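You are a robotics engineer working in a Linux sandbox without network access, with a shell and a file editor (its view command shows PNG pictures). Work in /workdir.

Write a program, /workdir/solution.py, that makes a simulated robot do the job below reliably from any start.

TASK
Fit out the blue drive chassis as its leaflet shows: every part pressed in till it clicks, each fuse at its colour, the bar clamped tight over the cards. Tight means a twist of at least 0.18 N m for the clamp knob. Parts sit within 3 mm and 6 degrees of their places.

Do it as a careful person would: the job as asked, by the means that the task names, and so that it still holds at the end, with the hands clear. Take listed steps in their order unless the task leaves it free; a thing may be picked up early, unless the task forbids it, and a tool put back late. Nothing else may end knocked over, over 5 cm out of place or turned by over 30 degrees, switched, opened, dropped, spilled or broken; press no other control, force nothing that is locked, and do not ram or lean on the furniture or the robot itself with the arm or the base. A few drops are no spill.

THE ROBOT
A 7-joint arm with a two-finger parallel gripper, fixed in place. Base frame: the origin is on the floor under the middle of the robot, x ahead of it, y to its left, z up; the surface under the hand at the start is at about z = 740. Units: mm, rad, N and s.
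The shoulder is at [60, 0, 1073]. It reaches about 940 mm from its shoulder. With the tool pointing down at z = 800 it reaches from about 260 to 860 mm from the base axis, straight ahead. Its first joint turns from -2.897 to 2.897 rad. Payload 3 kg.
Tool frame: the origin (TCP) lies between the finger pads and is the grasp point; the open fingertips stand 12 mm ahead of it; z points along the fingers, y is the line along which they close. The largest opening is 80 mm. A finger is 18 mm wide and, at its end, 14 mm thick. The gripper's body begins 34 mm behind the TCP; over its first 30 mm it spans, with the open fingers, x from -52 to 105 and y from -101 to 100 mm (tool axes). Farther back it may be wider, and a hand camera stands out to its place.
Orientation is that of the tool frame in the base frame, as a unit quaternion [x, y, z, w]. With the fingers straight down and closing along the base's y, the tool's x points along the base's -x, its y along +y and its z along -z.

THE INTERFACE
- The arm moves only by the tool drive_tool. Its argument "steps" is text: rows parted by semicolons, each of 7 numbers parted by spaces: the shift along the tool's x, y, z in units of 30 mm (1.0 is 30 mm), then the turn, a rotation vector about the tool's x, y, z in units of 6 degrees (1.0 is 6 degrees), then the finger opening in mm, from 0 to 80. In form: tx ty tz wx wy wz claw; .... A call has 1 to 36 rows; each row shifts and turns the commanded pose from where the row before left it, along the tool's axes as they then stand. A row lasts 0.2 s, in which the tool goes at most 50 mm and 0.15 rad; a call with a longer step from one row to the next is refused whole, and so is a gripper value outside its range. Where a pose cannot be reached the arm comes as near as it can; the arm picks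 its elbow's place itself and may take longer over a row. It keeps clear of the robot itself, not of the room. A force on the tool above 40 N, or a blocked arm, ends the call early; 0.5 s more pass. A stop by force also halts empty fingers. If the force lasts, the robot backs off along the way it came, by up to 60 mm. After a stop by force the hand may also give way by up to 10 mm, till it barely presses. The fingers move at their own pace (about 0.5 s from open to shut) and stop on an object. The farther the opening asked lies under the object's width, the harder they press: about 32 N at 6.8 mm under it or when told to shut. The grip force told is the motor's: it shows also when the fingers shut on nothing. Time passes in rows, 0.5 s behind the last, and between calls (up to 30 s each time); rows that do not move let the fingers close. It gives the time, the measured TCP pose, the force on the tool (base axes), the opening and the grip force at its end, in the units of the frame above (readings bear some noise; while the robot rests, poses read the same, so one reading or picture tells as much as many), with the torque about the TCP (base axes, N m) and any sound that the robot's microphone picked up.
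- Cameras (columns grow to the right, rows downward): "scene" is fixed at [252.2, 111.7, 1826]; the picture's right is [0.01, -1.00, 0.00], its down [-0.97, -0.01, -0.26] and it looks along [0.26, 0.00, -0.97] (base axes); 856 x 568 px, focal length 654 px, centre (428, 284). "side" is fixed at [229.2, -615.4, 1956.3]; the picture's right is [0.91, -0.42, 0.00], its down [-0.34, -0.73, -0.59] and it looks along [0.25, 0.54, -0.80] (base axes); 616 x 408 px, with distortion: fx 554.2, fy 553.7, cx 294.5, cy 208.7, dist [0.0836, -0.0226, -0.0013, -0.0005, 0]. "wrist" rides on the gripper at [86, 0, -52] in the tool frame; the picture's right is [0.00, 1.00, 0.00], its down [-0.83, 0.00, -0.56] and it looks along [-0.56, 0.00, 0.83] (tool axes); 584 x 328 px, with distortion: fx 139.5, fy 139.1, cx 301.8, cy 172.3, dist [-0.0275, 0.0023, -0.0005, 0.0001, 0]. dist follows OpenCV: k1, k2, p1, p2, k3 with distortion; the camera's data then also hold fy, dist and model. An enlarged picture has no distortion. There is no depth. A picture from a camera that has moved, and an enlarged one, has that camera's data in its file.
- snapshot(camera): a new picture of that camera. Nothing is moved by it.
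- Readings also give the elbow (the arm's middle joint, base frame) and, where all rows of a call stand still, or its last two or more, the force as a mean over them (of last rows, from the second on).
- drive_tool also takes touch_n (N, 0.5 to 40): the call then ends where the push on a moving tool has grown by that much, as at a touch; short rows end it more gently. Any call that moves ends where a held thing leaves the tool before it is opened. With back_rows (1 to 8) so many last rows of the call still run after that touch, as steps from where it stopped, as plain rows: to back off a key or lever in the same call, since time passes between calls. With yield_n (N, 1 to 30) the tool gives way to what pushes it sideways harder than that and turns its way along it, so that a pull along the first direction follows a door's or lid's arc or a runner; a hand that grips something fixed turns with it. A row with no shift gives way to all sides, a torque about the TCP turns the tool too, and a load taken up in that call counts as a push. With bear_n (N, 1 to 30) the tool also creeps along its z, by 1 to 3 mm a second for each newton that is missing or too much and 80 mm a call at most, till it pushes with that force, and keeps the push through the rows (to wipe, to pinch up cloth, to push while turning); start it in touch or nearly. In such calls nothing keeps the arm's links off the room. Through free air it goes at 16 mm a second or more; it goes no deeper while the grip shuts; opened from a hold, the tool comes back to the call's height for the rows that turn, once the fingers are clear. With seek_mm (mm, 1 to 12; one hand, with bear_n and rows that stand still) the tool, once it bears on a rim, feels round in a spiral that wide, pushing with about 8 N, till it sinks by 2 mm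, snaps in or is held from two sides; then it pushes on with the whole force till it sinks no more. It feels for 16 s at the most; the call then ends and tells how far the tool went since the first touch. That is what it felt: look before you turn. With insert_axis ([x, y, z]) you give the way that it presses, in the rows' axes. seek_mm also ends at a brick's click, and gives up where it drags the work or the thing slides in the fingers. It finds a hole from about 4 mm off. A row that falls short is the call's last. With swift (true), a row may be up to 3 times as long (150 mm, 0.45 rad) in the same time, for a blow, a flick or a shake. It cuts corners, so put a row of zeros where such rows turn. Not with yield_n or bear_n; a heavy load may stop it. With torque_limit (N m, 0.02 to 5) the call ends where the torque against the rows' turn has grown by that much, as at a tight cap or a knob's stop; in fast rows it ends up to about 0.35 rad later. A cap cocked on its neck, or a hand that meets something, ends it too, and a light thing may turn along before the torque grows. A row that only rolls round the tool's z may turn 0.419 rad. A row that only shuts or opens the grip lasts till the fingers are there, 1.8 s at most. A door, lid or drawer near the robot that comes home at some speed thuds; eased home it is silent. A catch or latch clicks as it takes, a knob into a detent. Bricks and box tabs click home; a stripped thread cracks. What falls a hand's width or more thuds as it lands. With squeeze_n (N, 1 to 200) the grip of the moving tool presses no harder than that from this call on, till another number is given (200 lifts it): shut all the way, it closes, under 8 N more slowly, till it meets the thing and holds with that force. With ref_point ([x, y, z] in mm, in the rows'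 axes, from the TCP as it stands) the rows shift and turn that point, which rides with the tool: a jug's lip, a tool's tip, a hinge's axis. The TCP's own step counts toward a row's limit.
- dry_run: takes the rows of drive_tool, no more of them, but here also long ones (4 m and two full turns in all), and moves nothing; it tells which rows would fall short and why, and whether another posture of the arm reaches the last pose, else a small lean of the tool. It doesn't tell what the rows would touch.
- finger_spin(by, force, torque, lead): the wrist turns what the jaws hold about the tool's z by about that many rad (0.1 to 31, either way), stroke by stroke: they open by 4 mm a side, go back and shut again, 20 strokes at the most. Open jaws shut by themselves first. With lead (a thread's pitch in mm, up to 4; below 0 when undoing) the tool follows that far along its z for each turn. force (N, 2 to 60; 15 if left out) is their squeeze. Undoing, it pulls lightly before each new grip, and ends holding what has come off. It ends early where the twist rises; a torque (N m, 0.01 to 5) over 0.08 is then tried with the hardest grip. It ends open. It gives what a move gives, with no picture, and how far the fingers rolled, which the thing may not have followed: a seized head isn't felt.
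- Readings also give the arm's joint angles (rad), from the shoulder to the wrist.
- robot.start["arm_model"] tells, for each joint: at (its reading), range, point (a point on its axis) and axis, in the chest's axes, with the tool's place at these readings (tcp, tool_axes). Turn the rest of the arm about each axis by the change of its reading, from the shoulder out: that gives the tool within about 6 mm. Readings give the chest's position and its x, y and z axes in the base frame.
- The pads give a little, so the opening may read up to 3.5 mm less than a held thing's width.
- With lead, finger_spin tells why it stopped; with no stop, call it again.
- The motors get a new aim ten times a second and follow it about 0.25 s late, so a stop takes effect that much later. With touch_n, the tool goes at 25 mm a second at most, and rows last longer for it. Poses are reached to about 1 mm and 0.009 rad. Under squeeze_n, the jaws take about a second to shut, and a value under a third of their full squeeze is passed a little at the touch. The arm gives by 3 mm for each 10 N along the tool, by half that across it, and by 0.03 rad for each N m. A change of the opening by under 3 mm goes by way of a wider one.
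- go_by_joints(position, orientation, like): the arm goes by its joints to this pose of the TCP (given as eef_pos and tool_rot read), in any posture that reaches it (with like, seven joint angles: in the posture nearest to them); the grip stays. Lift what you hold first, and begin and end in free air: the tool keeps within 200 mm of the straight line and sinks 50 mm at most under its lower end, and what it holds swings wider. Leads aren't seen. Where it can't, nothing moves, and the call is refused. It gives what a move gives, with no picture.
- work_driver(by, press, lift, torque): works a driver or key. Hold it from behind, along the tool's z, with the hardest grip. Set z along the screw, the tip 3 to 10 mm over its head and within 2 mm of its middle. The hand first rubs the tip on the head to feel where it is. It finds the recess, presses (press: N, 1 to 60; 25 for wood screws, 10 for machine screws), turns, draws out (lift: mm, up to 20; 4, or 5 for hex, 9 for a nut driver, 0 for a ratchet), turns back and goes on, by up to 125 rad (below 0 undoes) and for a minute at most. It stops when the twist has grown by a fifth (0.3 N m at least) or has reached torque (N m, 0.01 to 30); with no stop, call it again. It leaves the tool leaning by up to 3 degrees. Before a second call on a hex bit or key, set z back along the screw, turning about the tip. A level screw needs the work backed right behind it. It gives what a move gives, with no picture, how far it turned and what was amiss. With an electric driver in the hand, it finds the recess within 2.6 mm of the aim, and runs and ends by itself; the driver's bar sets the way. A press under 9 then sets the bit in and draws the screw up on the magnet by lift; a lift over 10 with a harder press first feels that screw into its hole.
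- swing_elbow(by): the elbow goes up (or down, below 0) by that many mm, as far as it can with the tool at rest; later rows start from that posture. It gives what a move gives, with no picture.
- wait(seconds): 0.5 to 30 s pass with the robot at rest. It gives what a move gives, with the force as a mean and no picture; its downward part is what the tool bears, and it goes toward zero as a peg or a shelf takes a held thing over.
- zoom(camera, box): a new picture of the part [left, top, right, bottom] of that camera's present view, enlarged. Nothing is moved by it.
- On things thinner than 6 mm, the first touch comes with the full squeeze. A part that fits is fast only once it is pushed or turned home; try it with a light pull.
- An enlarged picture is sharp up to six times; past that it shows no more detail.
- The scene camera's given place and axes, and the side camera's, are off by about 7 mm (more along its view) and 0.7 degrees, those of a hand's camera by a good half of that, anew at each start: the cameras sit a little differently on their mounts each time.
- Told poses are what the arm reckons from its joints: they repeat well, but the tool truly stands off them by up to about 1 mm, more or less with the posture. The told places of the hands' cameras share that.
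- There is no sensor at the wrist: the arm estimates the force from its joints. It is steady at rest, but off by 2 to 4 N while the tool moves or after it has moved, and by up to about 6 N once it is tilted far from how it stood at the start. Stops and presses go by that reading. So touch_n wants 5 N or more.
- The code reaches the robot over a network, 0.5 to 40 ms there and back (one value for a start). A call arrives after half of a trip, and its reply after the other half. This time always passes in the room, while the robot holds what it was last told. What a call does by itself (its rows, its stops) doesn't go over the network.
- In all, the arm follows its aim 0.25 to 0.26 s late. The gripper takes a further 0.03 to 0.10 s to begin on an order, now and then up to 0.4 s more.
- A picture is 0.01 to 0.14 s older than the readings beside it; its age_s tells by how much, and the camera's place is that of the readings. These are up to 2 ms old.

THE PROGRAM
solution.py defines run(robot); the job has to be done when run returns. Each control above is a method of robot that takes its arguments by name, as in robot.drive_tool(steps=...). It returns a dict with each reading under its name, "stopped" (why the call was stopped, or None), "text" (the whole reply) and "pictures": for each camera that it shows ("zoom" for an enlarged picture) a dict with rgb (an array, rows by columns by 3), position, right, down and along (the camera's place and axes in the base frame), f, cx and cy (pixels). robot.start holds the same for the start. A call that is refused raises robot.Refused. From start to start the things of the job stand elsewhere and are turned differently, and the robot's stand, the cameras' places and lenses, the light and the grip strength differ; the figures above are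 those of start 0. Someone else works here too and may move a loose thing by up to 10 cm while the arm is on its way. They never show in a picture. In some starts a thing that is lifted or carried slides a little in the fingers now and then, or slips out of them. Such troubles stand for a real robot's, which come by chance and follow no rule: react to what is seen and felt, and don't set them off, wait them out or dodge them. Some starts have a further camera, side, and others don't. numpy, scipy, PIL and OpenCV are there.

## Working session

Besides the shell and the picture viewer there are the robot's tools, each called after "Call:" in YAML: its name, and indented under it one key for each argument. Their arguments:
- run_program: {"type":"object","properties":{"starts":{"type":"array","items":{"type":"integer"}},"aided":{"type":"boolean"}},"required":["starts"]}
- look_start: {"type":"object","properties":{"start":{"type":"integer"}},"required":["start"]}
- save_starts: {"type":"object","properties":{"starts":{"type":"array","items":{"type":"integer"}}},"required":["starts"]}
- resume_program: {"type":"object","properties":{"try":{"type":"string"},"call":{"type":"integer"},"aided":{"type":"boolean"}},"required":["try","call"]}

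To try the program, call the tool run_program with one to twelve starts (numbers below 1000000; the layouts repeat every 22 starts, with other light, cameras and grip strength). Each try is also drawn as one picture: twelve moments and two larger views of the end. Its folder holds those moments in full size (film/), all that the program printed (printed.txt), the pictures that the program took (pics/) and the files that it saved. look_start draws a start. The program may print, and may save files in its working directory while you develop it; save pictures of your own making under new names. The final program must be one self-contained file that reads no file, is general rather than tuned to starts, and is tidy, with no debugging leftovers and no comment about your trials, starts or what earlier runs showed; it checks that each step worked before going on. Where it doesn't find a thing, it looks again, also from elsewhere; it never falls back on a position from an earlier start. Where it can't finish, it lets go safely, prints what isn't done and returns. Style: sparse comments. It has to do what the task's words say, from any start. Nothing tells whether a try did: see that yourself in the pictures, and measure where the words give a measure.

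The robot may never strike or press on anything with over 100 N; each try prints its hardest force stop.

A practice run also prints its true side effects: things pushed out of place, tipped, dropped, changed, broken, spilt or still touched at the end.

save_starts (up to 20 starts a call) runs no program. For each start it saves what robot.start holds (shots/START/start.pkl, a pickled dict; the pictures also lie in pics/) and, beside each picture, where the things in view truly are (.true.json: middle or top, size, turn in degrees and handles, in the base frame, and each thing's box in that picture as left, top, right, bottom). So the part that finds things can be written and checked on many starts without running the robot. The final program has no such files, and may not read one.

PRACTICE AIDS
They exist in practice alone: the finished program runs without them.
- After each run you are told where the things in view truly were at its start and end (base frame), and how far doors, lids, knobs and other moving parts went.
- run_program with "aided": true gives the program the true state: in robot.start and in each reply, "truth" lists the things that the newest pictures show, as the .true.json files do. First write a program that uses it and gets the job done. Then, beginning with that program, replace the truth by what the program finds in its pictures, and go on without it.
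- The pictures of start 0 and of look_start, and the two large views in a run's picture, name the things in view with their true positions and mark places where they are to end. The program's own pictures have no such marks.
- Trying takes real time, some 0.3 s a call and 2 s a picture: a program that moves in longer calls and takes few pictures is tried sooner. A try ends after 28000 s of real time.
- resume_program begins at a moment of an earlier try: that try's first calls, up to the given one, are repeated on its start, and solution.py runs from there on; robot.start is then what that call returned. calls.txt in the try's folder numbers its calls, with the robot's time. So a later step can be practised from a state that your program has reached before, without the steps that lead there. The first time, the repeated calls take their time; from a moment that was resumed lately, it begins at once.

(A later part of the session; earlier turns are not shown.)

```bash
cd /workdir; ls; wc -l src/*.py; cat build.sh; ls dev | head -100; ls runs 2>/dev/null | tail -30
```

```text
build.sh
dev
grid.py
mont.py
pics
runs
shots
solution.py
src
start0
zm.sh
   213 src/10_geometry.py
   180 src/20_models.py
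   270 src/30_vision.py
   138 src/35_parts.py
   265 src/40_finding.py
    96 src/45_ground.py
   210 src/50_arm.py
   126 src/55_scene.py
   172 src/60_cell.py
   154 src/65_finder.py
   246 src/70_planner.py
   208 src/80_hand.py
   189 src/90_job.py
  2467 total
#!/bin/bash
cd /workdir
if [ "$1" = dev ]; then cat src/[0-9]*.py $2 > solution.py; else cat src/[0-9]*.py | grep -v '#dbg$' > solution.py; fi
cat src/[0-9]*.py > dev/sol.py
python3 -c "import solution" && wc -l solution.py
bak
base0.py
ch.pkl
ch3.pkl
coarse.pkl
coarse.py
collect.py
e1.py
e2.py
e20.py
e21.py
e22.py
e3.py
edit.py
fix.pkl
hand.pkl
hand_data.py
hand_r.pkl
hand_r2.pkl
hand_r4.pkl
lay.py
lg.py
loc.pkl
m1.py
m_ch.py
m_ch2.py
m_ch3.py
m_hand.py
m_pad.py
m_parts.py
m_rib.py
meas.py
mk_hand.py
off.py
ortho.py
q3.py
q4.py
re_clutter.py
rs.py
s1.py
s2.py
scene0.log
scene0.pkl
scene1.log
scene1.pkl
scene10.log
scene10.pkl
scene11.log
scene11.pkl
scene12.log
scene12.pkl
scene13.log
scene13.pkl
scene14.log
scene14.pkl
scene15.log
scene15.pkl
scene16.log
scene16.pkl
scene17.log
scene17.pkl
scene18.log
scene18.pkl
scene19.log
scene19.pkl
scene2.log
scene2.pkl
scene20.log
scene20.pkl
scene21.log
scene21.pkl
scene3.log
scene3.pkl
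scene4.log
scene4.pkl
scene5.log
scene5.pkl
scene6.log
scene6.pkl
scene7.log
scene7.pkl
scene8.log
scene8.pkl
scene9.log
scene9.pkl
sfm.py
sol.py
src_before_0216
src_before_branch
src_before_fix19
src_before_plates
src_before_pocket
t_blob.py
t_cal.py
t_drop.py
t_fix.py
t_hand.py
t_hand2.py
t_hand3.py
t_hand4.py
013_start10
013_start11
013_start13
013_start14
013_start15
013_start16
013_start17
013_start18
013_start19
013_start21
014_start0
015_start10
015_start2
015_start6
015_start8
016_start9
017_start9
018_start1
018_start9
019_start27
019_start34
019_start42
020_start42
021_start22
021_start25
021_start26
022_start35
022_start36
022_start38
022_start47
```

```bash
cd /workdir; cat src/90_job.py
```

```text
# ---------------------------------------------------------------- the job

class Job:
    TURNS = (-45, -30, -20, -10, 10, 20, 30)

    def __init__(self, robot):
        self.cell = Cell(robot)
        self.arm, self.scene = self.cell.arm, self.cell.scene
        self.finder, self.planner, self.hand = Finder(self.cell), Planner(self.cell), Hand(self.cell)
        self.done, self.shunned, self.wary = {}, [], True

    def to_do(self, kinds):
        return [i for i, (kind, _) in enumerate(SEATS) if kind in kinds and i not in self.done]

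    def choose(self, kind, seat):
        """The plan for the next part to take, and that part; it may be one that is in the way."""
        loose = [part for part in self.scene.loose()
                 if not any(wanted is part.kind and other is not seat and sits_in(wanted, part.T, other) for wanted, other in SEATS)]
        blocking = [part for part in loose
                    if min(solid.outside(apply(part.T, part.kind.skin)).min() for solid in kind.shape.placed(seat)) < 2]
        parts = blocking or sorted((part for part in loose if part.kind is kind), key=lambda part: lean(part.T))
        best = None
        for turns, part in product(((0,), self.TURNS), parts):
            if best is None or best[0].cost > (3 if turns == (0,) else 46):
                plan = self.planner.plan(part, seat if part.kind is kind else None, turns, self.shunned)
                best = (plan, part) if plan and (best is None or plan.cost < best[0].cost) else best
        for part, other in product(parts, loose):
            if best is None and other not in parts and norm(other.middle - part.middle) < 110:
                plan = self.planner.plan(other, None, (0,), self.shunned)
                best = plan and (plan, other)
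        return best

    def fetch(self, part, plan):
        """Takes a part. The first time that it looks other than expected, it goes back to be examined anew."""
        note("plan", part.kind.name, part.middle, "cost", plan.cost, "home", plan.home, "tilt", steepness(plan.pick), "opening", plan.opening, plan.grasp[:3, 3])  #dbg
        self.shunned.append(plan.pick)
        self.hand.take(part, plan)
        _, clarity, _ = self.hand.inspect(part)
        if clarity < .47 and self.wary:
            self.wary, part.merit = False, 0
            self.hand.set_down(part, self.hand.way_back(part))
            raise Trouble(f"the {part.kind.name} did not sit in the fingers as expected")
        self.shunned.pop()

    def deliver(self, part, seat):
        """Carries the held part to its seat, or to a rest, and lets go; tells whether it went into the seat."""
        pushes = 0
        for attempt in range(6):
            plan = self.planner.place(part, seat, Grasps(part.grasp[None], np.array([self.arm.width + .6]), np.zeros(1)))
            place = plan.place if plan else self.hand.way_back(part)
            note("deliver", plan and plan.cost, plan and plan.home, place[:3, 3], lean(place), steepness(place @ part.grasp))  #dbg
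            self.cell.travel(self.hand.hover(part, place))
            picture, _, change = self.hand.inspect(part)
            if change > 3 and attempt < 4:
                continue
            place = self.corrected(place, picture, part)
            if not (plan and plan.home):
                self.hand.set_down(part, place)
                return False
            if self.hand.push_in(part, place):
                self.hand.let_go()
                return True
            self.arm.nudge((part.kind.sink + 5) * Z, 8)
            pushes += 1
            if pushes == 2:
                break
        part.merit = 0
        raise Trouble(f"the {part.kind.name} did not go in")

    def corrected(self, place, picture, held):
        """A place on a fixture, as the picture has that fixture; this also takes out the arm's error in this posture."""
        others = held.kind.shape.placed(picture.tool @ inv(held.grasp))
        others += [solid for part in self.scene.parts if part is not held for solid in part.solids]
        foot = place[:3, 3] * (1, 1, 0) + 6 * Z
        for name, (shape, T) in self.scene.fixtures.items():
            if shape in (CHASSIS, TRAY, RACK) and any(solid.outside(foot) < 0 for solid in shape.placed(T)):
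                guesses = [T @ shift(x, y) for x, y in product((0,) if shape is CHASSIS else (0, -3, 3), repeat=2)]
                tries = [fit(shape, guess, [picture], (1, 1, .6, .002, .002, .003), (2, 1.2, .8, .6), others)[0]
                         for guess in guesses]
                mark, found = max(((agreement(shape, [U], [picture], others), U) for U in tries), key=lambda match: match[0])
                note(name, untwist(inv(T) @ found) * (1, 1, 1, 57, 57, 57), mark)  #dbg
                if mark > .3:
                    if shape is not CHASSIS and norm((found - T)[:2, 3]) > 2:
                        self.scene.fixtures[name] = (shape, T @ twist(untwist(inv(T) @ found) * (1, 1, 0, 0, 0, 1)))
                    return found @ inv(T) @ place
        return place

    def fasten(self, part, seat):
        """Makes a part fast that sits in its seat; tells whether that worked."""
        if part.kind is BAR:
            return (part.T - seat)[2, 3] < 2.5
        if part.kind is KNOB:
            tight = self.hand.tighten(seat, *self.planner.stroke(part, seat))
            return tight and self.hand.sees_at(part, seat, 1.5)
        return self.hand.press(seat) and (self.arm.snapped or self.hand.sees_at(part, seat, 2))

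    def recover(self):
        """After a trouble, sets a held part down, or notes a lost one as such."""
        for _ in range(2):
            with suppress(Trouble):
                if self.cell.holds():
                    self.deliver(self.cell.load, None)
        with suppress(Trouble):
            if self.cell.holds():
                self.hand.feel_down(-self.arm.aim[2, 3] * Z, 8)
                self.hand.let_go()
        if self.cell.load is not None:
            T = self.arm.tool @ inv(self.cell.load.grasp)
            fall = apply(T, self.cell.load.kind.shape.corners)[:, 2].min() - self.scene.ground().under(T[:3, 3])
            self.hand.release(shift(z=-max(fall, 0)) @ T)

    def fill(self, kind, seat):
        """Gets a part of the kind into the seat and makes it fast; returns it, or None."""
        self.wary, stuck = True, False
        for _ in range(14):
            if self.arm.reading["time_s"] > 2700: raise RuntimeError("too long")  #dbg
            try:
                self.finder.refresh(kind, seat)
                part = next((part for part in self.scene.loose(kind) if sits_in(kind, part.T, seat)), None)
                if part is None or stuck and kind is not KNOB:
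                    plan, part = self.choose(kind, seat) or (None, None)
                    if part is None:
                        return None
                    self.fetch(part, plan)
                    stuck = False
                    if not self.deliver(part, seat if part.kind is kind else None):
                        continue
                    if kind in CLICKING and self.arm.snapped:
                        return part
                    if kind not in CLICKING and not self.hand.sees_at(part, seat, 2.5 if kind is BAR else 10):
                        continue
                    part.T = seat
                stuck = True
                self.scene.doubt(part)
                if self.fasten(part, seat):
                    return part
            except Trouble as trouble:
                print(f"At {self.arm.reading['time_s']:.0f} s {trouble}.")
                note("TROUBLE", trouble)  #dbg
                self.recover()
        return None

    def complete(self, i):
        part = self.fill(*SEATS[i])
        if part:
            part.T, part.fitted, part.doubted = SEATS[i][1], True, False
            self.done[i] = part
            note("DONE", part.kind.name, time.process_time())  #dbg

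    def mend(self):
        """After a part was heard to pop out, presses all of them home again."""
        self.arm.popped = False
        for i, part in list(self.done.items()):
            with suppress(Trouble):
                if part.kind in CLICKING and (part.kind not in CARDS or self.to_do([BAR])) and not self.hand.press(part.T):
                    self.done.pop(i).fitted = False
                    self.scene.doubt(part)
                    self.complete(i)

    def work(self):
        self.cell.find_chassis()
        self.finder.take_stock()
        for stage, needs in ((CLICKING, []), ([BAR], CARDS), ([KNOB], [BAR])):
            for i in 2 * self.to_do(stage):
                if i not in self.done and not self.to_do(needs):
                    self.complete(i)
                for _ in range(3):
                    if self.arm.popped:
                        self.mend()

    def withdraw(self):
        self.recover()
        with suppress(Trouble):
            self.cell.travel(shift(-170, 0, 260) @ DOWN)


def run(robot):
    job = Job(robot)
    try:
        job.work()
    except Trouble as trouble:
        print(f"Stopped: {trouble}.")
    except Exception: traceback.print_exc()  #dbg
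    job.withdraw()
    left = ", ".join(SEATS[i][0].name for i in job.to_do(CLICKING + [BAR, KNOB]))
    print(f"Not fitted: {left}." if left else "The chassis is fitted out.")
    pickle.dump(dict(frame=job.arm.frame, lens=job.arm.lens, mount=job.arm.mount, shots=SHOTS, inhand=INHAND, clutter=job.scene.clutter[::4, ::4], fix={k: v[1] for k, v in job.scene.fixtures.items()}, parts=[(p.kind.name, p.T, p.merit) for p in job.scene.parts]), open("state.pkl", "wb"))  #dbg
    print("cpu", round(time.process_time()), "MB", resource.getrusage(0).ru_maxrss // 1000)  #dbg
    open("log.txt", "w").write("\n".join(LOG))  #dbg
```

```bash
cd /workdir; cat src/80_hand.py
```

```text
# ---------------------------------------------------------------- handling parts

class Hand:
    """Takes a part, keeps an eye on how it sits in the fingers, and makes it fast."""

    def __init__(self, cell):
        self.cell, self.arm, self.scene = cell, cell.arm, cell.scene
        self.origin, self.unseen = None, []

    def feel_down(self, way, force=12.):
        """Moves till something is met, and tells how much of the way is left."""
        arm = self.arm
        goal, before = arm.aim[:3, 3] + way, arm.force
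        for _ in range(3):
            stopped = arm.nudge(goal - arm.aim[:3, 3], 5, touch_n=force)
            self.cell.check_load()
            if not stopped or norm(arm.force - before) > 5:
                break
        return unit(way) @ (goal - arm.tool[:3, 3])

    def sight(self, part):
        """The part as a picture from just above shows it; raises if it is no longer there."""
        picture = self.arm.photograph(part.middle, 2 if part.kind is BAR else 3.5)
        shape, others, upward = part.kind.shape, self.scene.around(part.middle, part), part.T[2, :3] ** 2
        spread = np.r_[1.5 - 1.2 * upward, .015 + .025 * upward]
        tries = [fit(shape, T, [picture], spread, (2, 1.2, .8, .6), others)[0]
                 for T in (part.T, slide_onto(shape, part.T, picture, 5, others))]
        marks = [support(shape, T, picture, others) for T in tries]
        best = int(marks[1].sum() > 1.2 * marks[0].sum())
        note("sight", picture.number, part.kind.name, untwist(inv(part.T) @ tries[best]) * (1, 1, 1, 57, 57, 57), len(marks[best]), marks[best].mean())  #dbg
        if len(marks[best]) < 30:
            return part.T
        if marks[best].mean() > .4 and norm(apply(tries[best], part.kind.middle) - part.middle) < 3.5:
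            return tries[best]
        if any(norm(part.middle - point) < 1.5 for point in self.unseen):
            return part.T
        self.unseen.append(part.middle)
        self.scene.doubt(part)
        raise Trouble(f"the {part.kind.name} is no longer where it was")

    def take(self, part, plan):
        arm, up = self.arm, approach(plan.pick)
        tips = apply(plan.pick, finger_skin(round(plan.opening)))[:, 2].min()
        rise = up * max(4, (part.levels.max() + 3 - tips) / up[2])
        self.cell.travel(shift(*rise + 14 * Z) @ plan.pick, plan.opening)
        lying = inv(part.T) @ plan.pick
        pick = self.sight(part) @ lying
        self.scene.doubt(part)
        arm.move(shift(*rise) @ pick)
        arm.settle(shift(*rise) @ pick, within=.4 if plan.opening < plan.span + 8 else .8)
        arrived = self.feel_down(-rise) < 3
        if arrived:
            arm.grip(0)
        askew = spans(part, plan.pick[None])[0]
        jammed = askew > plan.span + 2 and plan.span + 1 <= arm.width < askew + 3
        if not (arrived and (jammed or -2.4 < arm.width - plan.span < 1)):
            arm.grip(max(plan.opening, arm.width + 3.3 * arrived))
            arm.nudge(rise + 10 * Z, 8)
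            part.merit = 0
            raise Trouble(f"the fingers did not get hold of the {part.kind.name}")
        part.grasp = (lying if jammed else plan.grasp) @ twist(untwist(inv(pick) @ arm.tool) * (1, 0, 1, 0, 1, 0))
        self.cell.load, self.origin = part, arm.tool
        lifted = shift(z=part.kind.sink + 12) @ arm.aim
        stuck = arm.move(lifted, 8, touch_n=20)
        self.cell.check_load()
        if stuck:
            arm.move(self.origin, 8)
            self.let_go()
            raise Trouble(f"the {part.kind.name} would not lift")
        self.cell.follow([lifted] * 2)

    def inspect(self, part):
        """Measures how the part sits in the fingers. Returns the picture, how clear it is, and the change."""
        kind, corners = part.kind, part.kind.shape.corners
        picture = self.arm.photograph(apply(self.arm.tool @ inv(part.grasp), corners.mean(0)), 2.6 if kind in SMALL_PARTS else 1.7)
        if kind is BAR:
            return picture, 1, 0
        merit, T = held_pose(kind, part.grasp, picture)
        change = norm(apply(T, corners) - apply(picture.tool @ inv(part.grasp), corners), axis=1).max()
        note("in hand", picture.number, kind.name, untwist(inv(picture.tool) @ T @ part.grasp) * (1, 1, 1, 57, 57, 57), "merit", merit, "moved", change)  #dbg
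        INHAND.append((picture.number, kind.name, T))  #dbg
        if merit < .25:
            return picture, merit, 0
        part.grasp = inv(T) @ picture.tool
        return picture, merit, change

    def release(self, T):
        """Notes that the held part is now loose, at about this pose."""
        part, self.cell.load = self.cell.load, None
        part.T, part.grasp = T, None
        self.scene.doubt(part)

    def let_go(self, by=3.4):
        """Opens the fingers and draws them off the part."""
        arm, part = self.arm, self.cell.load
        self.release(arm.tool @ inv(part.grasp))
        arm.grip(arm.width + by)
        tips = apply(arm.tool, finger_skin(round(arm.opening)))[:, 2].min()
        arm.nudge(approach(arm.tool) * max(6, part.levels.max() + 8 - tips), 6)

    def way_back(self, part):
        """The pose in which the held part goes back to where it was taken."""
        T = self.origin @ inv(part.grasp)
        return shift(z=max(0, part.levels.min() - apply(T, part.kind.shape.corners)[:, 2].min())) @ T

    def set_down(self, part, place):
        """Lowers a part and lets go. An upright one goes along its own axis and feels sideways for its pocket."""
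        arm, upright = self.arm, lean(place) < 16
        above = (part.kind.sink + 2) * (place[:3, 2] if upright else Z)
        for aside in (0, -2.5, 2.5, -5, 5) if upright else (0,):
            over = shift(*above) @ place @ shift(y=aside) @ part.grasp
            arm.nudge((over - arm.aim)[2, 3] * Z)
            arm.move(over)
            arm.settle(over, apply(inv(part.grasp), -part.kind.size[2] * Z), .5)
            if self.feel_down(-above - .8 * Z, 8) < 4:
                break
            note("missed pocket", aside)  #dbg
        room = self.scene.ground().finger_room(shift(z=1) @ arm.tool[None], arm.width + 3)[0]
        self.let_go(3.4 + np.clip(room, 0, 8))

    def hover(self, part, place):
        """A tool pose over the place, in which the held part and the fingers are clear."""
        tools = np.array([shift(z=part.kind.sink + height) @ place @ part.grasp for height in range(12, 43, 6)])
        return tools[np.argmax(self.scene.ground().finger_room(tools, self.arm.width) >= 3)]

    def push_in(self, part, seat):
        """Lowers the part into its seat as far as the fingers can take it; tells whether it went in."""
        arm, kind = self.arm, part.kind
        goal, enough, force = {BLOCK: (7, 8.4, 12), BAR: (0, 11, 10), KNOB: (4, 9.5, 8)}.get(kind, (-4, 0, 18))
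        over, foot = shift(z=kind.sink + 2) @ seat @ part.grasp, apply(inv(part.grasp), kind.shape.corners[:, 2].min() * Z)
        drop = (over - arm.aim)[2, 3] * Z
        arm.snapped = False
        arm.move(shift(*-drop) @ over)
        arm.settle(shift(*-drop) @ over, foot, .5)
        if self.feel_down(drop) < 2:
            arm.settle(over, foot, degrees=.25 if kind is BAR else .5)
            self.feel_down((goal - kind.sink - 2) * Z, force)
        height = (arm.tool @ inv(part.grasp) - seat)[2, 3]
        note("pushed to", height, arm.snapped)  #dbg
        if not arm.snapped and height > enough:
            axis = [round(float(v), 4) for v in -arm.aim[2, :3]]
            arm.drive([arm.aim] * 2, bear_n=25 if force > 12 else 10, seek_mm=3, insert_axis=axis)
            arm.aim = arm.tool
            self.cell.check_load()
            height = (arm.tool @ inv(part.grasp) - seat)[2, 3]
            note("sought to", height, arm.snapped)  #dbg
        return arm.snapped or height < max(enough, 4)

    def sees_at(self, part, seat, heights):
        """Whether a picture from here shows the part in its seat, within this range of heights."""
        kind, others = part.kind, self.scene.around(seat[:3, 3], part)
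        picture = self.arm.photograph(apply(seat, kind.middle), 2 if kind is BAR else 3.5)
        tries = [fit(kind.shape, shift(z=height) @ seat, [picture], (.5, .5, 1.5, .015, .015, .015), (2, 1.2, .8, .6), others)[0]
                 for height in (0, 3.5, 7)]
        merit, T = max(((close_merit(kind, T, picture, others), T) for T in tries), key=lambda found: found[0])
        note("seen", picture.number, kind.name, untwist(inv(seat) @ T) * (1, 1, 1, 57, 57, 57), merit)  #dbg
        INHAND.append((picture.number, kind.name, T))  #dbg
        return merit > .45 and sits_in(kind, T, seat, heights)

    def press(self, seat):
        """Presses on a part's top with shut fingers till it clicks; tells whether it is then at its level."""
        arm, over = self.arm, shift(*seat[:3, 3] + 25 * Z) @ DOWN
        arm.snapped = False
        for force in (15, 25, 35):
            self.cell.travel(over, 0)
            arm.settle(over, within=.6)
            height = self.feel_down(-(13 + .3 * force) * Z, force) - .3 * force
            note("pressed", height, arm.snapped)  #dbg
            arm.nudge(20 * Z, 10)
            if arm.snapped:
                return True
        return -5 < height < 2.5

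    def tighten(self, seat, hold, sweep):
        """Turns a knob down its stud in strokes; tells whether it ended tight.

        The jaws are the torque limiter. They ride over the knob's corners at 0.25 to 0.35 N m,
        which shows in their opening.
        """
        arm, slips = self.arm, 0

        def tool(angle, height=0.):
            return seat @ shift(z=height) @ turn(Z, -angle) @ hold

        def arc(first, last, sinking):
            return [tool(angle, -sinking * angle / sweep) for angle in np.linspace(first, last, abs(last - first) // 8 + 2)]

        self.cell.travel(tool(0, 24), KNOB_OPENING)
        arm.settle(tool(0, 24), within=.5)
        if self.feel_down(-24 * Z) > 3:
            raise Trouble("the fingers did not get round the knob")
        for _ in range(3000 // sweep):
            widths, arm.opening = [], 0
            for first, last in ((0, sweep - 30), (sweep - 30, sweep - 15), (sweep - 15, sweep)):
                stopped = arm.drive(arc(first, last, 1), squeeze_n=26)
                widths.append(arm.width)
                if stopped:
                    break
            note("stroke", widths, arm.reading["ft_torque"], stopped)  #dbg
            slips = slips + 1 if np.ptp(widths) > .9 else 0
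            arm.grip(KNOB_OPENING, squeeze_n=200)
            if slips == 2 or stopped or min(widths) < 22:
                break
            self.cell.follow(arc(sweep, 0, 0))
        arm.nudge(24 * Z, 8)
        return slips == 2
```

```bash
cd /workdir; cat src/10_geometry.py src/20_models.py
```

```text
"""Fits out the drive chassis: cards, fuses, relays, terminal blocks, bar and knobs.

Lengths are in mm. Poses are 4x4 matrices in the chassis frame (origin on the table under
its middle, x to its back, y to its left). A part's origin is the middle of its top face.
"""
from contextlib import suppress
from dataclasses import dataclass
from functools import cached_property, lru_cache, partial
from itertools import islice, product

import cv2
import numpy as np
from scipy import ndimage
from scipy.spatial.transform import Rotation
import pickle, time, traceback, resource  #dbg

X, Y, Z = np.eye(3)
inv = np.linalg.inv
norm = np.linalg.norm
np.set_printoptions(precision=2, suppress=True, linewidth=170)  #dbg
LOG, SHOTS, INHAND = [], [], []  #dbg
def note(*a): LOG.append('# ' + ' '.join(str(round(x, 2) if isinstance(x, (float, np.floating)) else x) for x in a))  #dbg


class Trouble(Exception):
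    """A step did not work out."""


# ---------------------------------------------------------------- geometry

def pose(R, p):
    R = np.asarray(R, float)
    T = np.zeros(R.shape[:-2] + (4, 4))
    T[..., :3, :3], T[..., :3, 3], T[..., 3, 3] = R, p, 1
    return T


def shift(x=0., y=0., z=0.):
    return pose(np.eye(3), (x, y, z))


def twist(v):
    v = np.asarray(v, float)
    return pose(Rotation.from_rotvec(v[..., 3:]).as_matrix(), v[..., :3])


def untwist(T):
    return np.r_[T[:3, 3], Rotation.from_matrix(T[:3, :3]).as_rotvec()]


def turn(axis, degrees):
    return twist(np.r_[0, 0, 0, axis * np.radians(degrees)])


def apply(T, points):
    points = np.asarray(points, float)
    moved = points @ np.swapaxes(T[..., :3, :3], -1, -2)
    return moved + (T[..., :3, 3] if points.ndim == 1 else T[..., None, :3, 3])


def unit(v):
    return v / (norm(v, axis=-1, keepdims=True) + 1e-12)


def swing(a, b):
    """The shortest rotation vector from direction a to direction b."""
    axis = np.cross(a, b)
    return unit(axis) * np.arctan2(norm(axis), a @ b)


def spin(rotvec):
    return twist(np.r_[0, 0, 0, rotvec])


def wrap(angle):
    return (angle + np.pi) % (2 * np.pi) - np.pi


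def heading(v):
    return np.degrees(np.arctan2(v[1], v[0]))


def lean(T):
    return np.degrees(np.arccos(np.clip(T[..., 2, 2], -1, 1)))


def ring(x, y, radius, count, phase=0.):
    angles = phase + np.arange(count) * 2 * np.pi / count
    return np.column_stack([x + radius * np.cos(angles), y + radius * np.sin(angles)])


def oblong(x, y, dx, dy):
    return np.array([(-1, -1), (1, -1), (1, 1), (-1, 1)]) * (dx / 2, dy / 2) + (x, y)


DOWN = turn(Y, 180)


@dataclass
class Solid:
    """A convex prism: normals @ p <= offsets. The corners are two rings, low then high."""
    normals: np.ndarray
    offsets: np.ndarray
    corners: np.ndarray

    def placed(self, T):
        normals = self.normals @ T[:3, :3].T
        return Solid(normals, self.offsets + normals @ T[:3, 3], apply(T, self.corners))

    def outside(self, points):
        return (points @ self.normals.T - self.offsets).max(-1)

    def skin(self, step):
        """Points all over the surface, edges included."""
        low, high = np.split(self.corners, 2)
        n = len(low)
        quads = [(low[i], low[i - 1], high[i], high[i - 1]) for i in range(n)]
        quads += [(r[i], r[i + 1], r[-i - 1], r[-i - 2]) for r in (low, high) for i in range((n - 1) // 2)]
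        points = []
        for a, b, c, d in quads:
            s = np.linspace(0, 1, int(max(norm(b - a), norm(d - c)) / step) + 2)[:, None, None]
            t = np.linspace(0, 1, int(max(norm(c - a), norm(d - b)) / step) + 2)[None, :, None]
            points.append(((a + s * (b - a)) * (1 - t) + (c + s * (d - c)) * t).reshape(-1, 3))
        return np.unique(np.concatenate(points).round(1), axis=0)


def first_hit(solids, eye, rays, shrink=0.):
    """For each ray, the multiple of its length at which it first enters a solid."""
    reach = np.full(len(rays), np.inf)
    directions = unit(rays)
    for solid in solids:
        middle = solid.corners.mean(0)
        radius, distance = norm(solid.corners - middle, axis=1).max(), norm(middle - eye)
        bound = np.sqrt(distance ** 2 - radius ** 2) if distance > radius else -np.inf
        near = np.flatnonzero(directions @ (middle - eye) >= bound)
        if len(near):
            rate = solid.normals @ rays[near].T + 1e-12
            t = (solid.offsets - shrink - solid.normals @ eye)[:, None] / rate
            enter, leave = np.where(rate < 0, t, 0).max(0), np.where(rate > 0, t, np.inf).min(0)
            reach[near] = np.minimum(reach[near], np.where(enter < leave, enter, np.inf))
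    return reach


class Shape:
    """Convex solids together with the edges and marks that a camera sees of them."""

    def __init__(self, step=1.5):
        self.solids, self.lines, self.step = [], [], step

    def prism(self, outline, low, high, axis=2, edges="top side bottom", bevel=0., solid=True):
        outline = np.array(outline, float)
        order = np.argsort([(axis + 1) % 3, (axis + 2) % 3, axis])

        def lift(flat, level):
            return np.column_stack([flat, np.full(len(flat), level)])[:, order]

        out = unit((np.roll(outline, -1, 0) - outline)[:, ::-1] * (1, -1))
        out *= np.sign(((outline - outline.mean(0)) * out).sum(1))[:, None]
        sides, up = lift(out, 0), np.eye(3)[axis]
        lower, upper = lift(outline, low), lift(outline, high)
        if solid:
            offsets = np.r_[(sides * lower).sum(1), high, -low]
            self.solids.append(Solid(np.vstack([sides, up, -up]), offsets, np.vstack([lower, upper])))
        for i, side in enumerate(sides):
            j = (i + 1) % len(sides)
            choice = {"top": (upper[i], upper[j], side, up, bevel),
                      "bottom": (lower[i], lower[j], side, -up, bevel),
                      "side": (lower[i], upper[i], sides[i - 1], side, bevel),
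                      "foot": (lower[i], lower[j], side, side, 0)}
            self.lines += [choice[name] for name in edges.split()]

    def box(self, x, y, dx, dy, low, high, **options):
        self.prism(oblong(x, y, dx, dy), low, high, **options)

    def mark(self, points, normal, closed=True):
        points = np.array(points, float)
        for i in range(0 if closed else 1, len(points)):
            self.lines.append((points[i - 1], points[i], normal, normal, 0))

    def print_on_top(self, outline, level):
        self.mark([(x, y, level) for x, y in outline], Z)

    def placed(self, T):
        return [solid.placed(T) for solid in self.solids]

    @cached_property
    def corners(self):
        return np.concatenate([solid.corners for solid in self.solids])

    @cached_property
    def samples(self):
        rows = []
        for a, b, first, second, bevel in self.lines:
            length = norm(b - a)
            count, spare = max(1, round((length - 1.5) / self.step)), min(.75 / length, .3)
            for t in spare + (1 - 2 * spare) * (np.arange(count) + .5) / count:
                rows.append((a + t * (b - a), (b - a) / length, first, second, [bevel]))
        return [np.array(column, float) for column in zip(*rows)]

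    def edges_from(self, eye):
        """Points on the edges that face the eye, and their directions."""
        points, along, first, second, bevel = self.samples
        sight = unit(eye - points)
        a, b = (first * sight).sum(1), (second * sight).sum(1)
        ridge = first + second
        rim = unit(np.cross(along, sight))
        rim *= np.sign((rim * ridge).sum(1))[:, None]
        bulge = np.where((a * b < 0)[:, None], rim, unit(ridge))
        points = points + bevel * (bulge - 2 * ridge / (ridge ** 2).sum(1)[:, None])
        facing = np.maximum(a, b) > .08
        return points[facing], along[facing]


# ---------------------------------------------------------------- the kit and the hand

ROW_X, CAGE_X, SOCKET_TOP, BOARD_TOP, GUIDE_TOP = -56.5, 41.5, 23., 12.4, 57.3
CARD_YS, FUSE_YS, RELAY_YS = (64, 32, 0, -32, -64), (125, 98, 71), (33, -12)
BLOCK_YS, POST_YS, POST_TOP, STUD_TOP = (-48, -102, -75, -129), (112.2, -112.2), 100.5, 121.4
TRAY_TOP, RACK_TOP, RACK_PITCH, RACK_CARD_TOP = 17.5, 26., 30., 90.
TRAY_POCKETS = [(3, y) for y in (-57, -19, 19, 57)]


def chassis_shape():
    s = Shape(3.)
    s.box(-96.9, 0, 2.75, 299.1, 0, 22, edges="top side")
    s.box(96.9, 0, 2.75, 299.1, 0, 50, edges="top side")
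    s.box(0, 0, 196.6, 299.1, 0, BOARD_TOP, edges="")
    s.print_on_top(oblong(0, 0, 191.1, 293.6), BOARD_TOP)
    for side in (-1, 1):
        low, high = sorted((side * 149.55, side * 146.8))
        s.prism([(0, -98.3), (0, 98.3), (50, 98.3), (22, -98.3)], low, high, axis=1, edges="")
        for y in (low, high):
            s.mark([(-98.3, y, 22), (98.3, y, 50)], Z, False)
        s.box(71.3, side * 157.8, 30, 16.4, 0, 3, edges="")
        s.prism(ring(71.3, side * 158.5, 6, 8), 3, 9, edges="")
        s.box(CAGE_X + side * 42.2, 0, 2.8, 149.2, BOARD_TOP, GUIDE_TOP, edges="top side foot")
        s.box(CAGE_X + side * 37, 0, 7.4, 149.2, BOARD_TOP, GUIDE_TOP - .5, edges="")
        for y in (-48, -16, 16, 48):
            s.print_on_top(oblong(CAGE_X + side * 35.9, y, 5.4, 23.1), GUIDE_TOP)
    for y in POST_YS:
        s.prism(ring(CAGE_X, y, 6.3, 6), BOARD_TOP, POST_TOP, edges="top")
        s.prism(ring(CAGE_X, y, 3, 8), POST_TOP, STUD_TOP, edges="")
    for y in CARD_YS:
        s.box(CAGE_X, y, 66, 9.9, BOARD_TOP, SOCKET_TOP, edges="top")
        s.mark([(-2.1, y + dy, z) for dy, z in oblong(0, 44.5, 19.8, 8.4)], -X)
    for y in FUSE_YS:
        s.box(ROW_X, y, 34.8, 15, BOARD_TOP, SOCKET_TOP, edges="top side foot", bevel=.5)
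        s.mark([(x, y + dy, BOARD_TOP) for x, dy in oblong(-17.3, 0, 10, 24.3)], Z, False)
        for dx in (-8, 8):
            s.print_on_top(oblong(ROW_X + dx, y, 10.2, 3.8), SOCKET_TOP - .3)
    for y in RELAY_YS:
        s.box(ROW_X, y, 31.8, 31.8, BOARD_TOP, SOCKET_TOP, edges="top foot", bevel=.5)
        for dy in (-8, 8):
            s.print_on_top(oblong(ROW_X, y + dy, 26.1, 3.8), SOCKET_TOP - .3)
    for y in BLOCK_YS:
        s.box(ROW_X, y, 35.1, 15.1, BOARD_TOP, SOCKET_TOP + .2, edges="top", bevel=.3)
        s.print_on_top(oblong(ROW_X, y, 29.4, 9.5), SOCKET_TOP)
    return s


def tray_shape():
    s = Shape(3.)
    s.box(0, 0, 198, 150, 0, TRAY_TOP, edges="top", bevel=.5)
    holes = [oblong(-71.3, y, 26.4, 3.15) for y in (-46, 0, 46)]
    holes += [oblong(x, y, 28.4, 8.25) for x, y in TRAY_POCKETS]
    holes += [oblong(78, y, 22.3, 19) for y in (-35, 35)]
    for hole in holes:
        s.print_on_top(hole, TRAY_TOP)
    return s


def rack_shape():
    s = Shape(3.)
    s.box(0, 0, 92, 156, 0, RACK_TOP, edges="top", bevel=.5)
    for k in range(-2, 3):
        s.print_on_top(oblong(0, k * RACK_PITCH, 78, 3), RACK_TOP)
    return s


def leaflet_shape():
    s = Shape(3.)
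    s.prism([(0, 0), (0, 250), (420, 250), (420, 242)], -210.5, 210.5, axis=1, edges="")
    s.mark([(115, -210.5, 200), (0, -210.5, 0), (0, 210.5, 0), (115, 210.5, 200)], unit(np.array([-1, 0, .58])), False)
    return s


def rests_shape():
    s = Shape()
    for x in (-80, 80):
        s.box(x, 0, 11, 37, -20, -8)
    return s


def plates_shape():
    """The two plates of the neighbouring kit, on their frame."""
    s = Shape(3.)
    for x, top in ((53, 17), (-40, 28)):
        s.box(x, 0, 60, 160, 0, top, edges="top")
    for y in (-52, 52):
        s.box(4, y, 172, 11, 0, 10, edges="")
    return s


def wall_shape():
    s = Shape()
    s.box(400, 0, 180, 1500, 0, 900)
    return s


def add_blade(shape, x, y, width, top, tip):
    a, b = x - width / 2, x + width / 2
    outline = [(top, a), (top, b), (tip + 2.2, b), (tip, b - 1.5), (tip, a + 1.5), (tip + 2.2, a)]
    shape.prism(outline, y - .75, y + .75, axis=1, edges="top bottom")


def fuse_shape():
    s = Shape()
    s.box(0, 0, 28.8, 8.9, -21.5, 0, bevel=.7)
    for x in (-8, 8):
        add_blade(s, x, 0, 8.3, -21.5, -31.5)
    return s


def relay_shape():
    s = Shape()
    s.box(0, 0, 27.8, 27.8, -26, 0, bevel=1.2)
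    for x, y in product((-7.2, 7.2), (-8, 8)):
        add_blade(s, x, y, 6.7, -26, -35.5)
    return s


def block_shape():
    s = Shape()
    s.box(0, 0, 30.9, 13, -18.8, 0, bevel=.8)
    s.box(0, 0, 27, 7.1, -28, -18.8, edges="side bottom")
    for x in (-11.4, -3.8, 3.8, 11.4):
        s.print_on_top(ring(x, 0, 2.7, 8), .2)
        for side in (-1, 1):
            s.mark([(u, side * 6.5, z) for u, z in oblong(x, -8.9, 4.5, 6.2)], side * Y)
    return s


def knob_shape():
    s = Shape()
    s.prism(ring(0, 0, 14.5, 10), -12, 0, edges="top bottom")
    s.prism(ring(0, 0, 8, 10), -17, -12, edges="bottom")
    s.print_on_top(ring(0, 0, 3, 12), 0)
    s.mark([(x, y, -17) for x, y in ring(0, 0, 3, 12)], -Z)
    return s


def bar_shape():
    s = Shape(3.)
    s.box(0, 0, 248, 20, -8, 0, edges="top bottom")
    for x in POST_YS:
        s.print_on_top(ring(x, 0, 3.8, 16), 0)
    return s


def card_shape(heat_sink):
    s = Shape()
    s.box(0, 0, 40, 11.8, -18.3, 0, bevel=1.2)
    s.box(0, 0, 76, 2.1, -76, -16)
    s.box(-11.3, 0, 36.5, 2.1, -84, -76, edges="bottom")
    if heat_sink:
        s.box(0, -6, 28, 10, -50, -24, edges="top")
    return s


@lru_cache(None)
def finger_shape(opening):
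    s = Shape()
    for side in (-1, 1):
        profile = [(0, 12), (14, 12), (14, -4), (26, -24), (26, -34), (0, -34)]
        for part in (profile[:3] + [(0, -4)], [(0, -4)] + profile[2:]):
            s.prism([(side * (opening / 2 + y), z) for y, z in part], -9, 9, axis=0, edges="")
    return s


def palm_shape():
    s = Shape()
    s.prism([(-34, -20), (-34, 20), (-60, 30), (-100, 30), (-100, -30), (-60, -30)], -101, 101, axis=1)
    s.box(-42, 0, 24, 60, -100, -45)
    s.prism([(-45, 97), (-66, 111), (-82, 90), (-60, 74)], -24, 24, axis=1)
    s.box(58, 0, 60, 48, -90, -64)
    s.prism(ring(0, 0, 48, 12), -290, -100)
    return s


CHASSIS, TRAY, RACK, PLATES = chassis_shape(), tray_shape(), rack_shape(), plates_shape()
LEAFLET, RESTS, WALL, PALM = leaflet_shape(), rests_shape(), wall_shape(), palm_shape()
```

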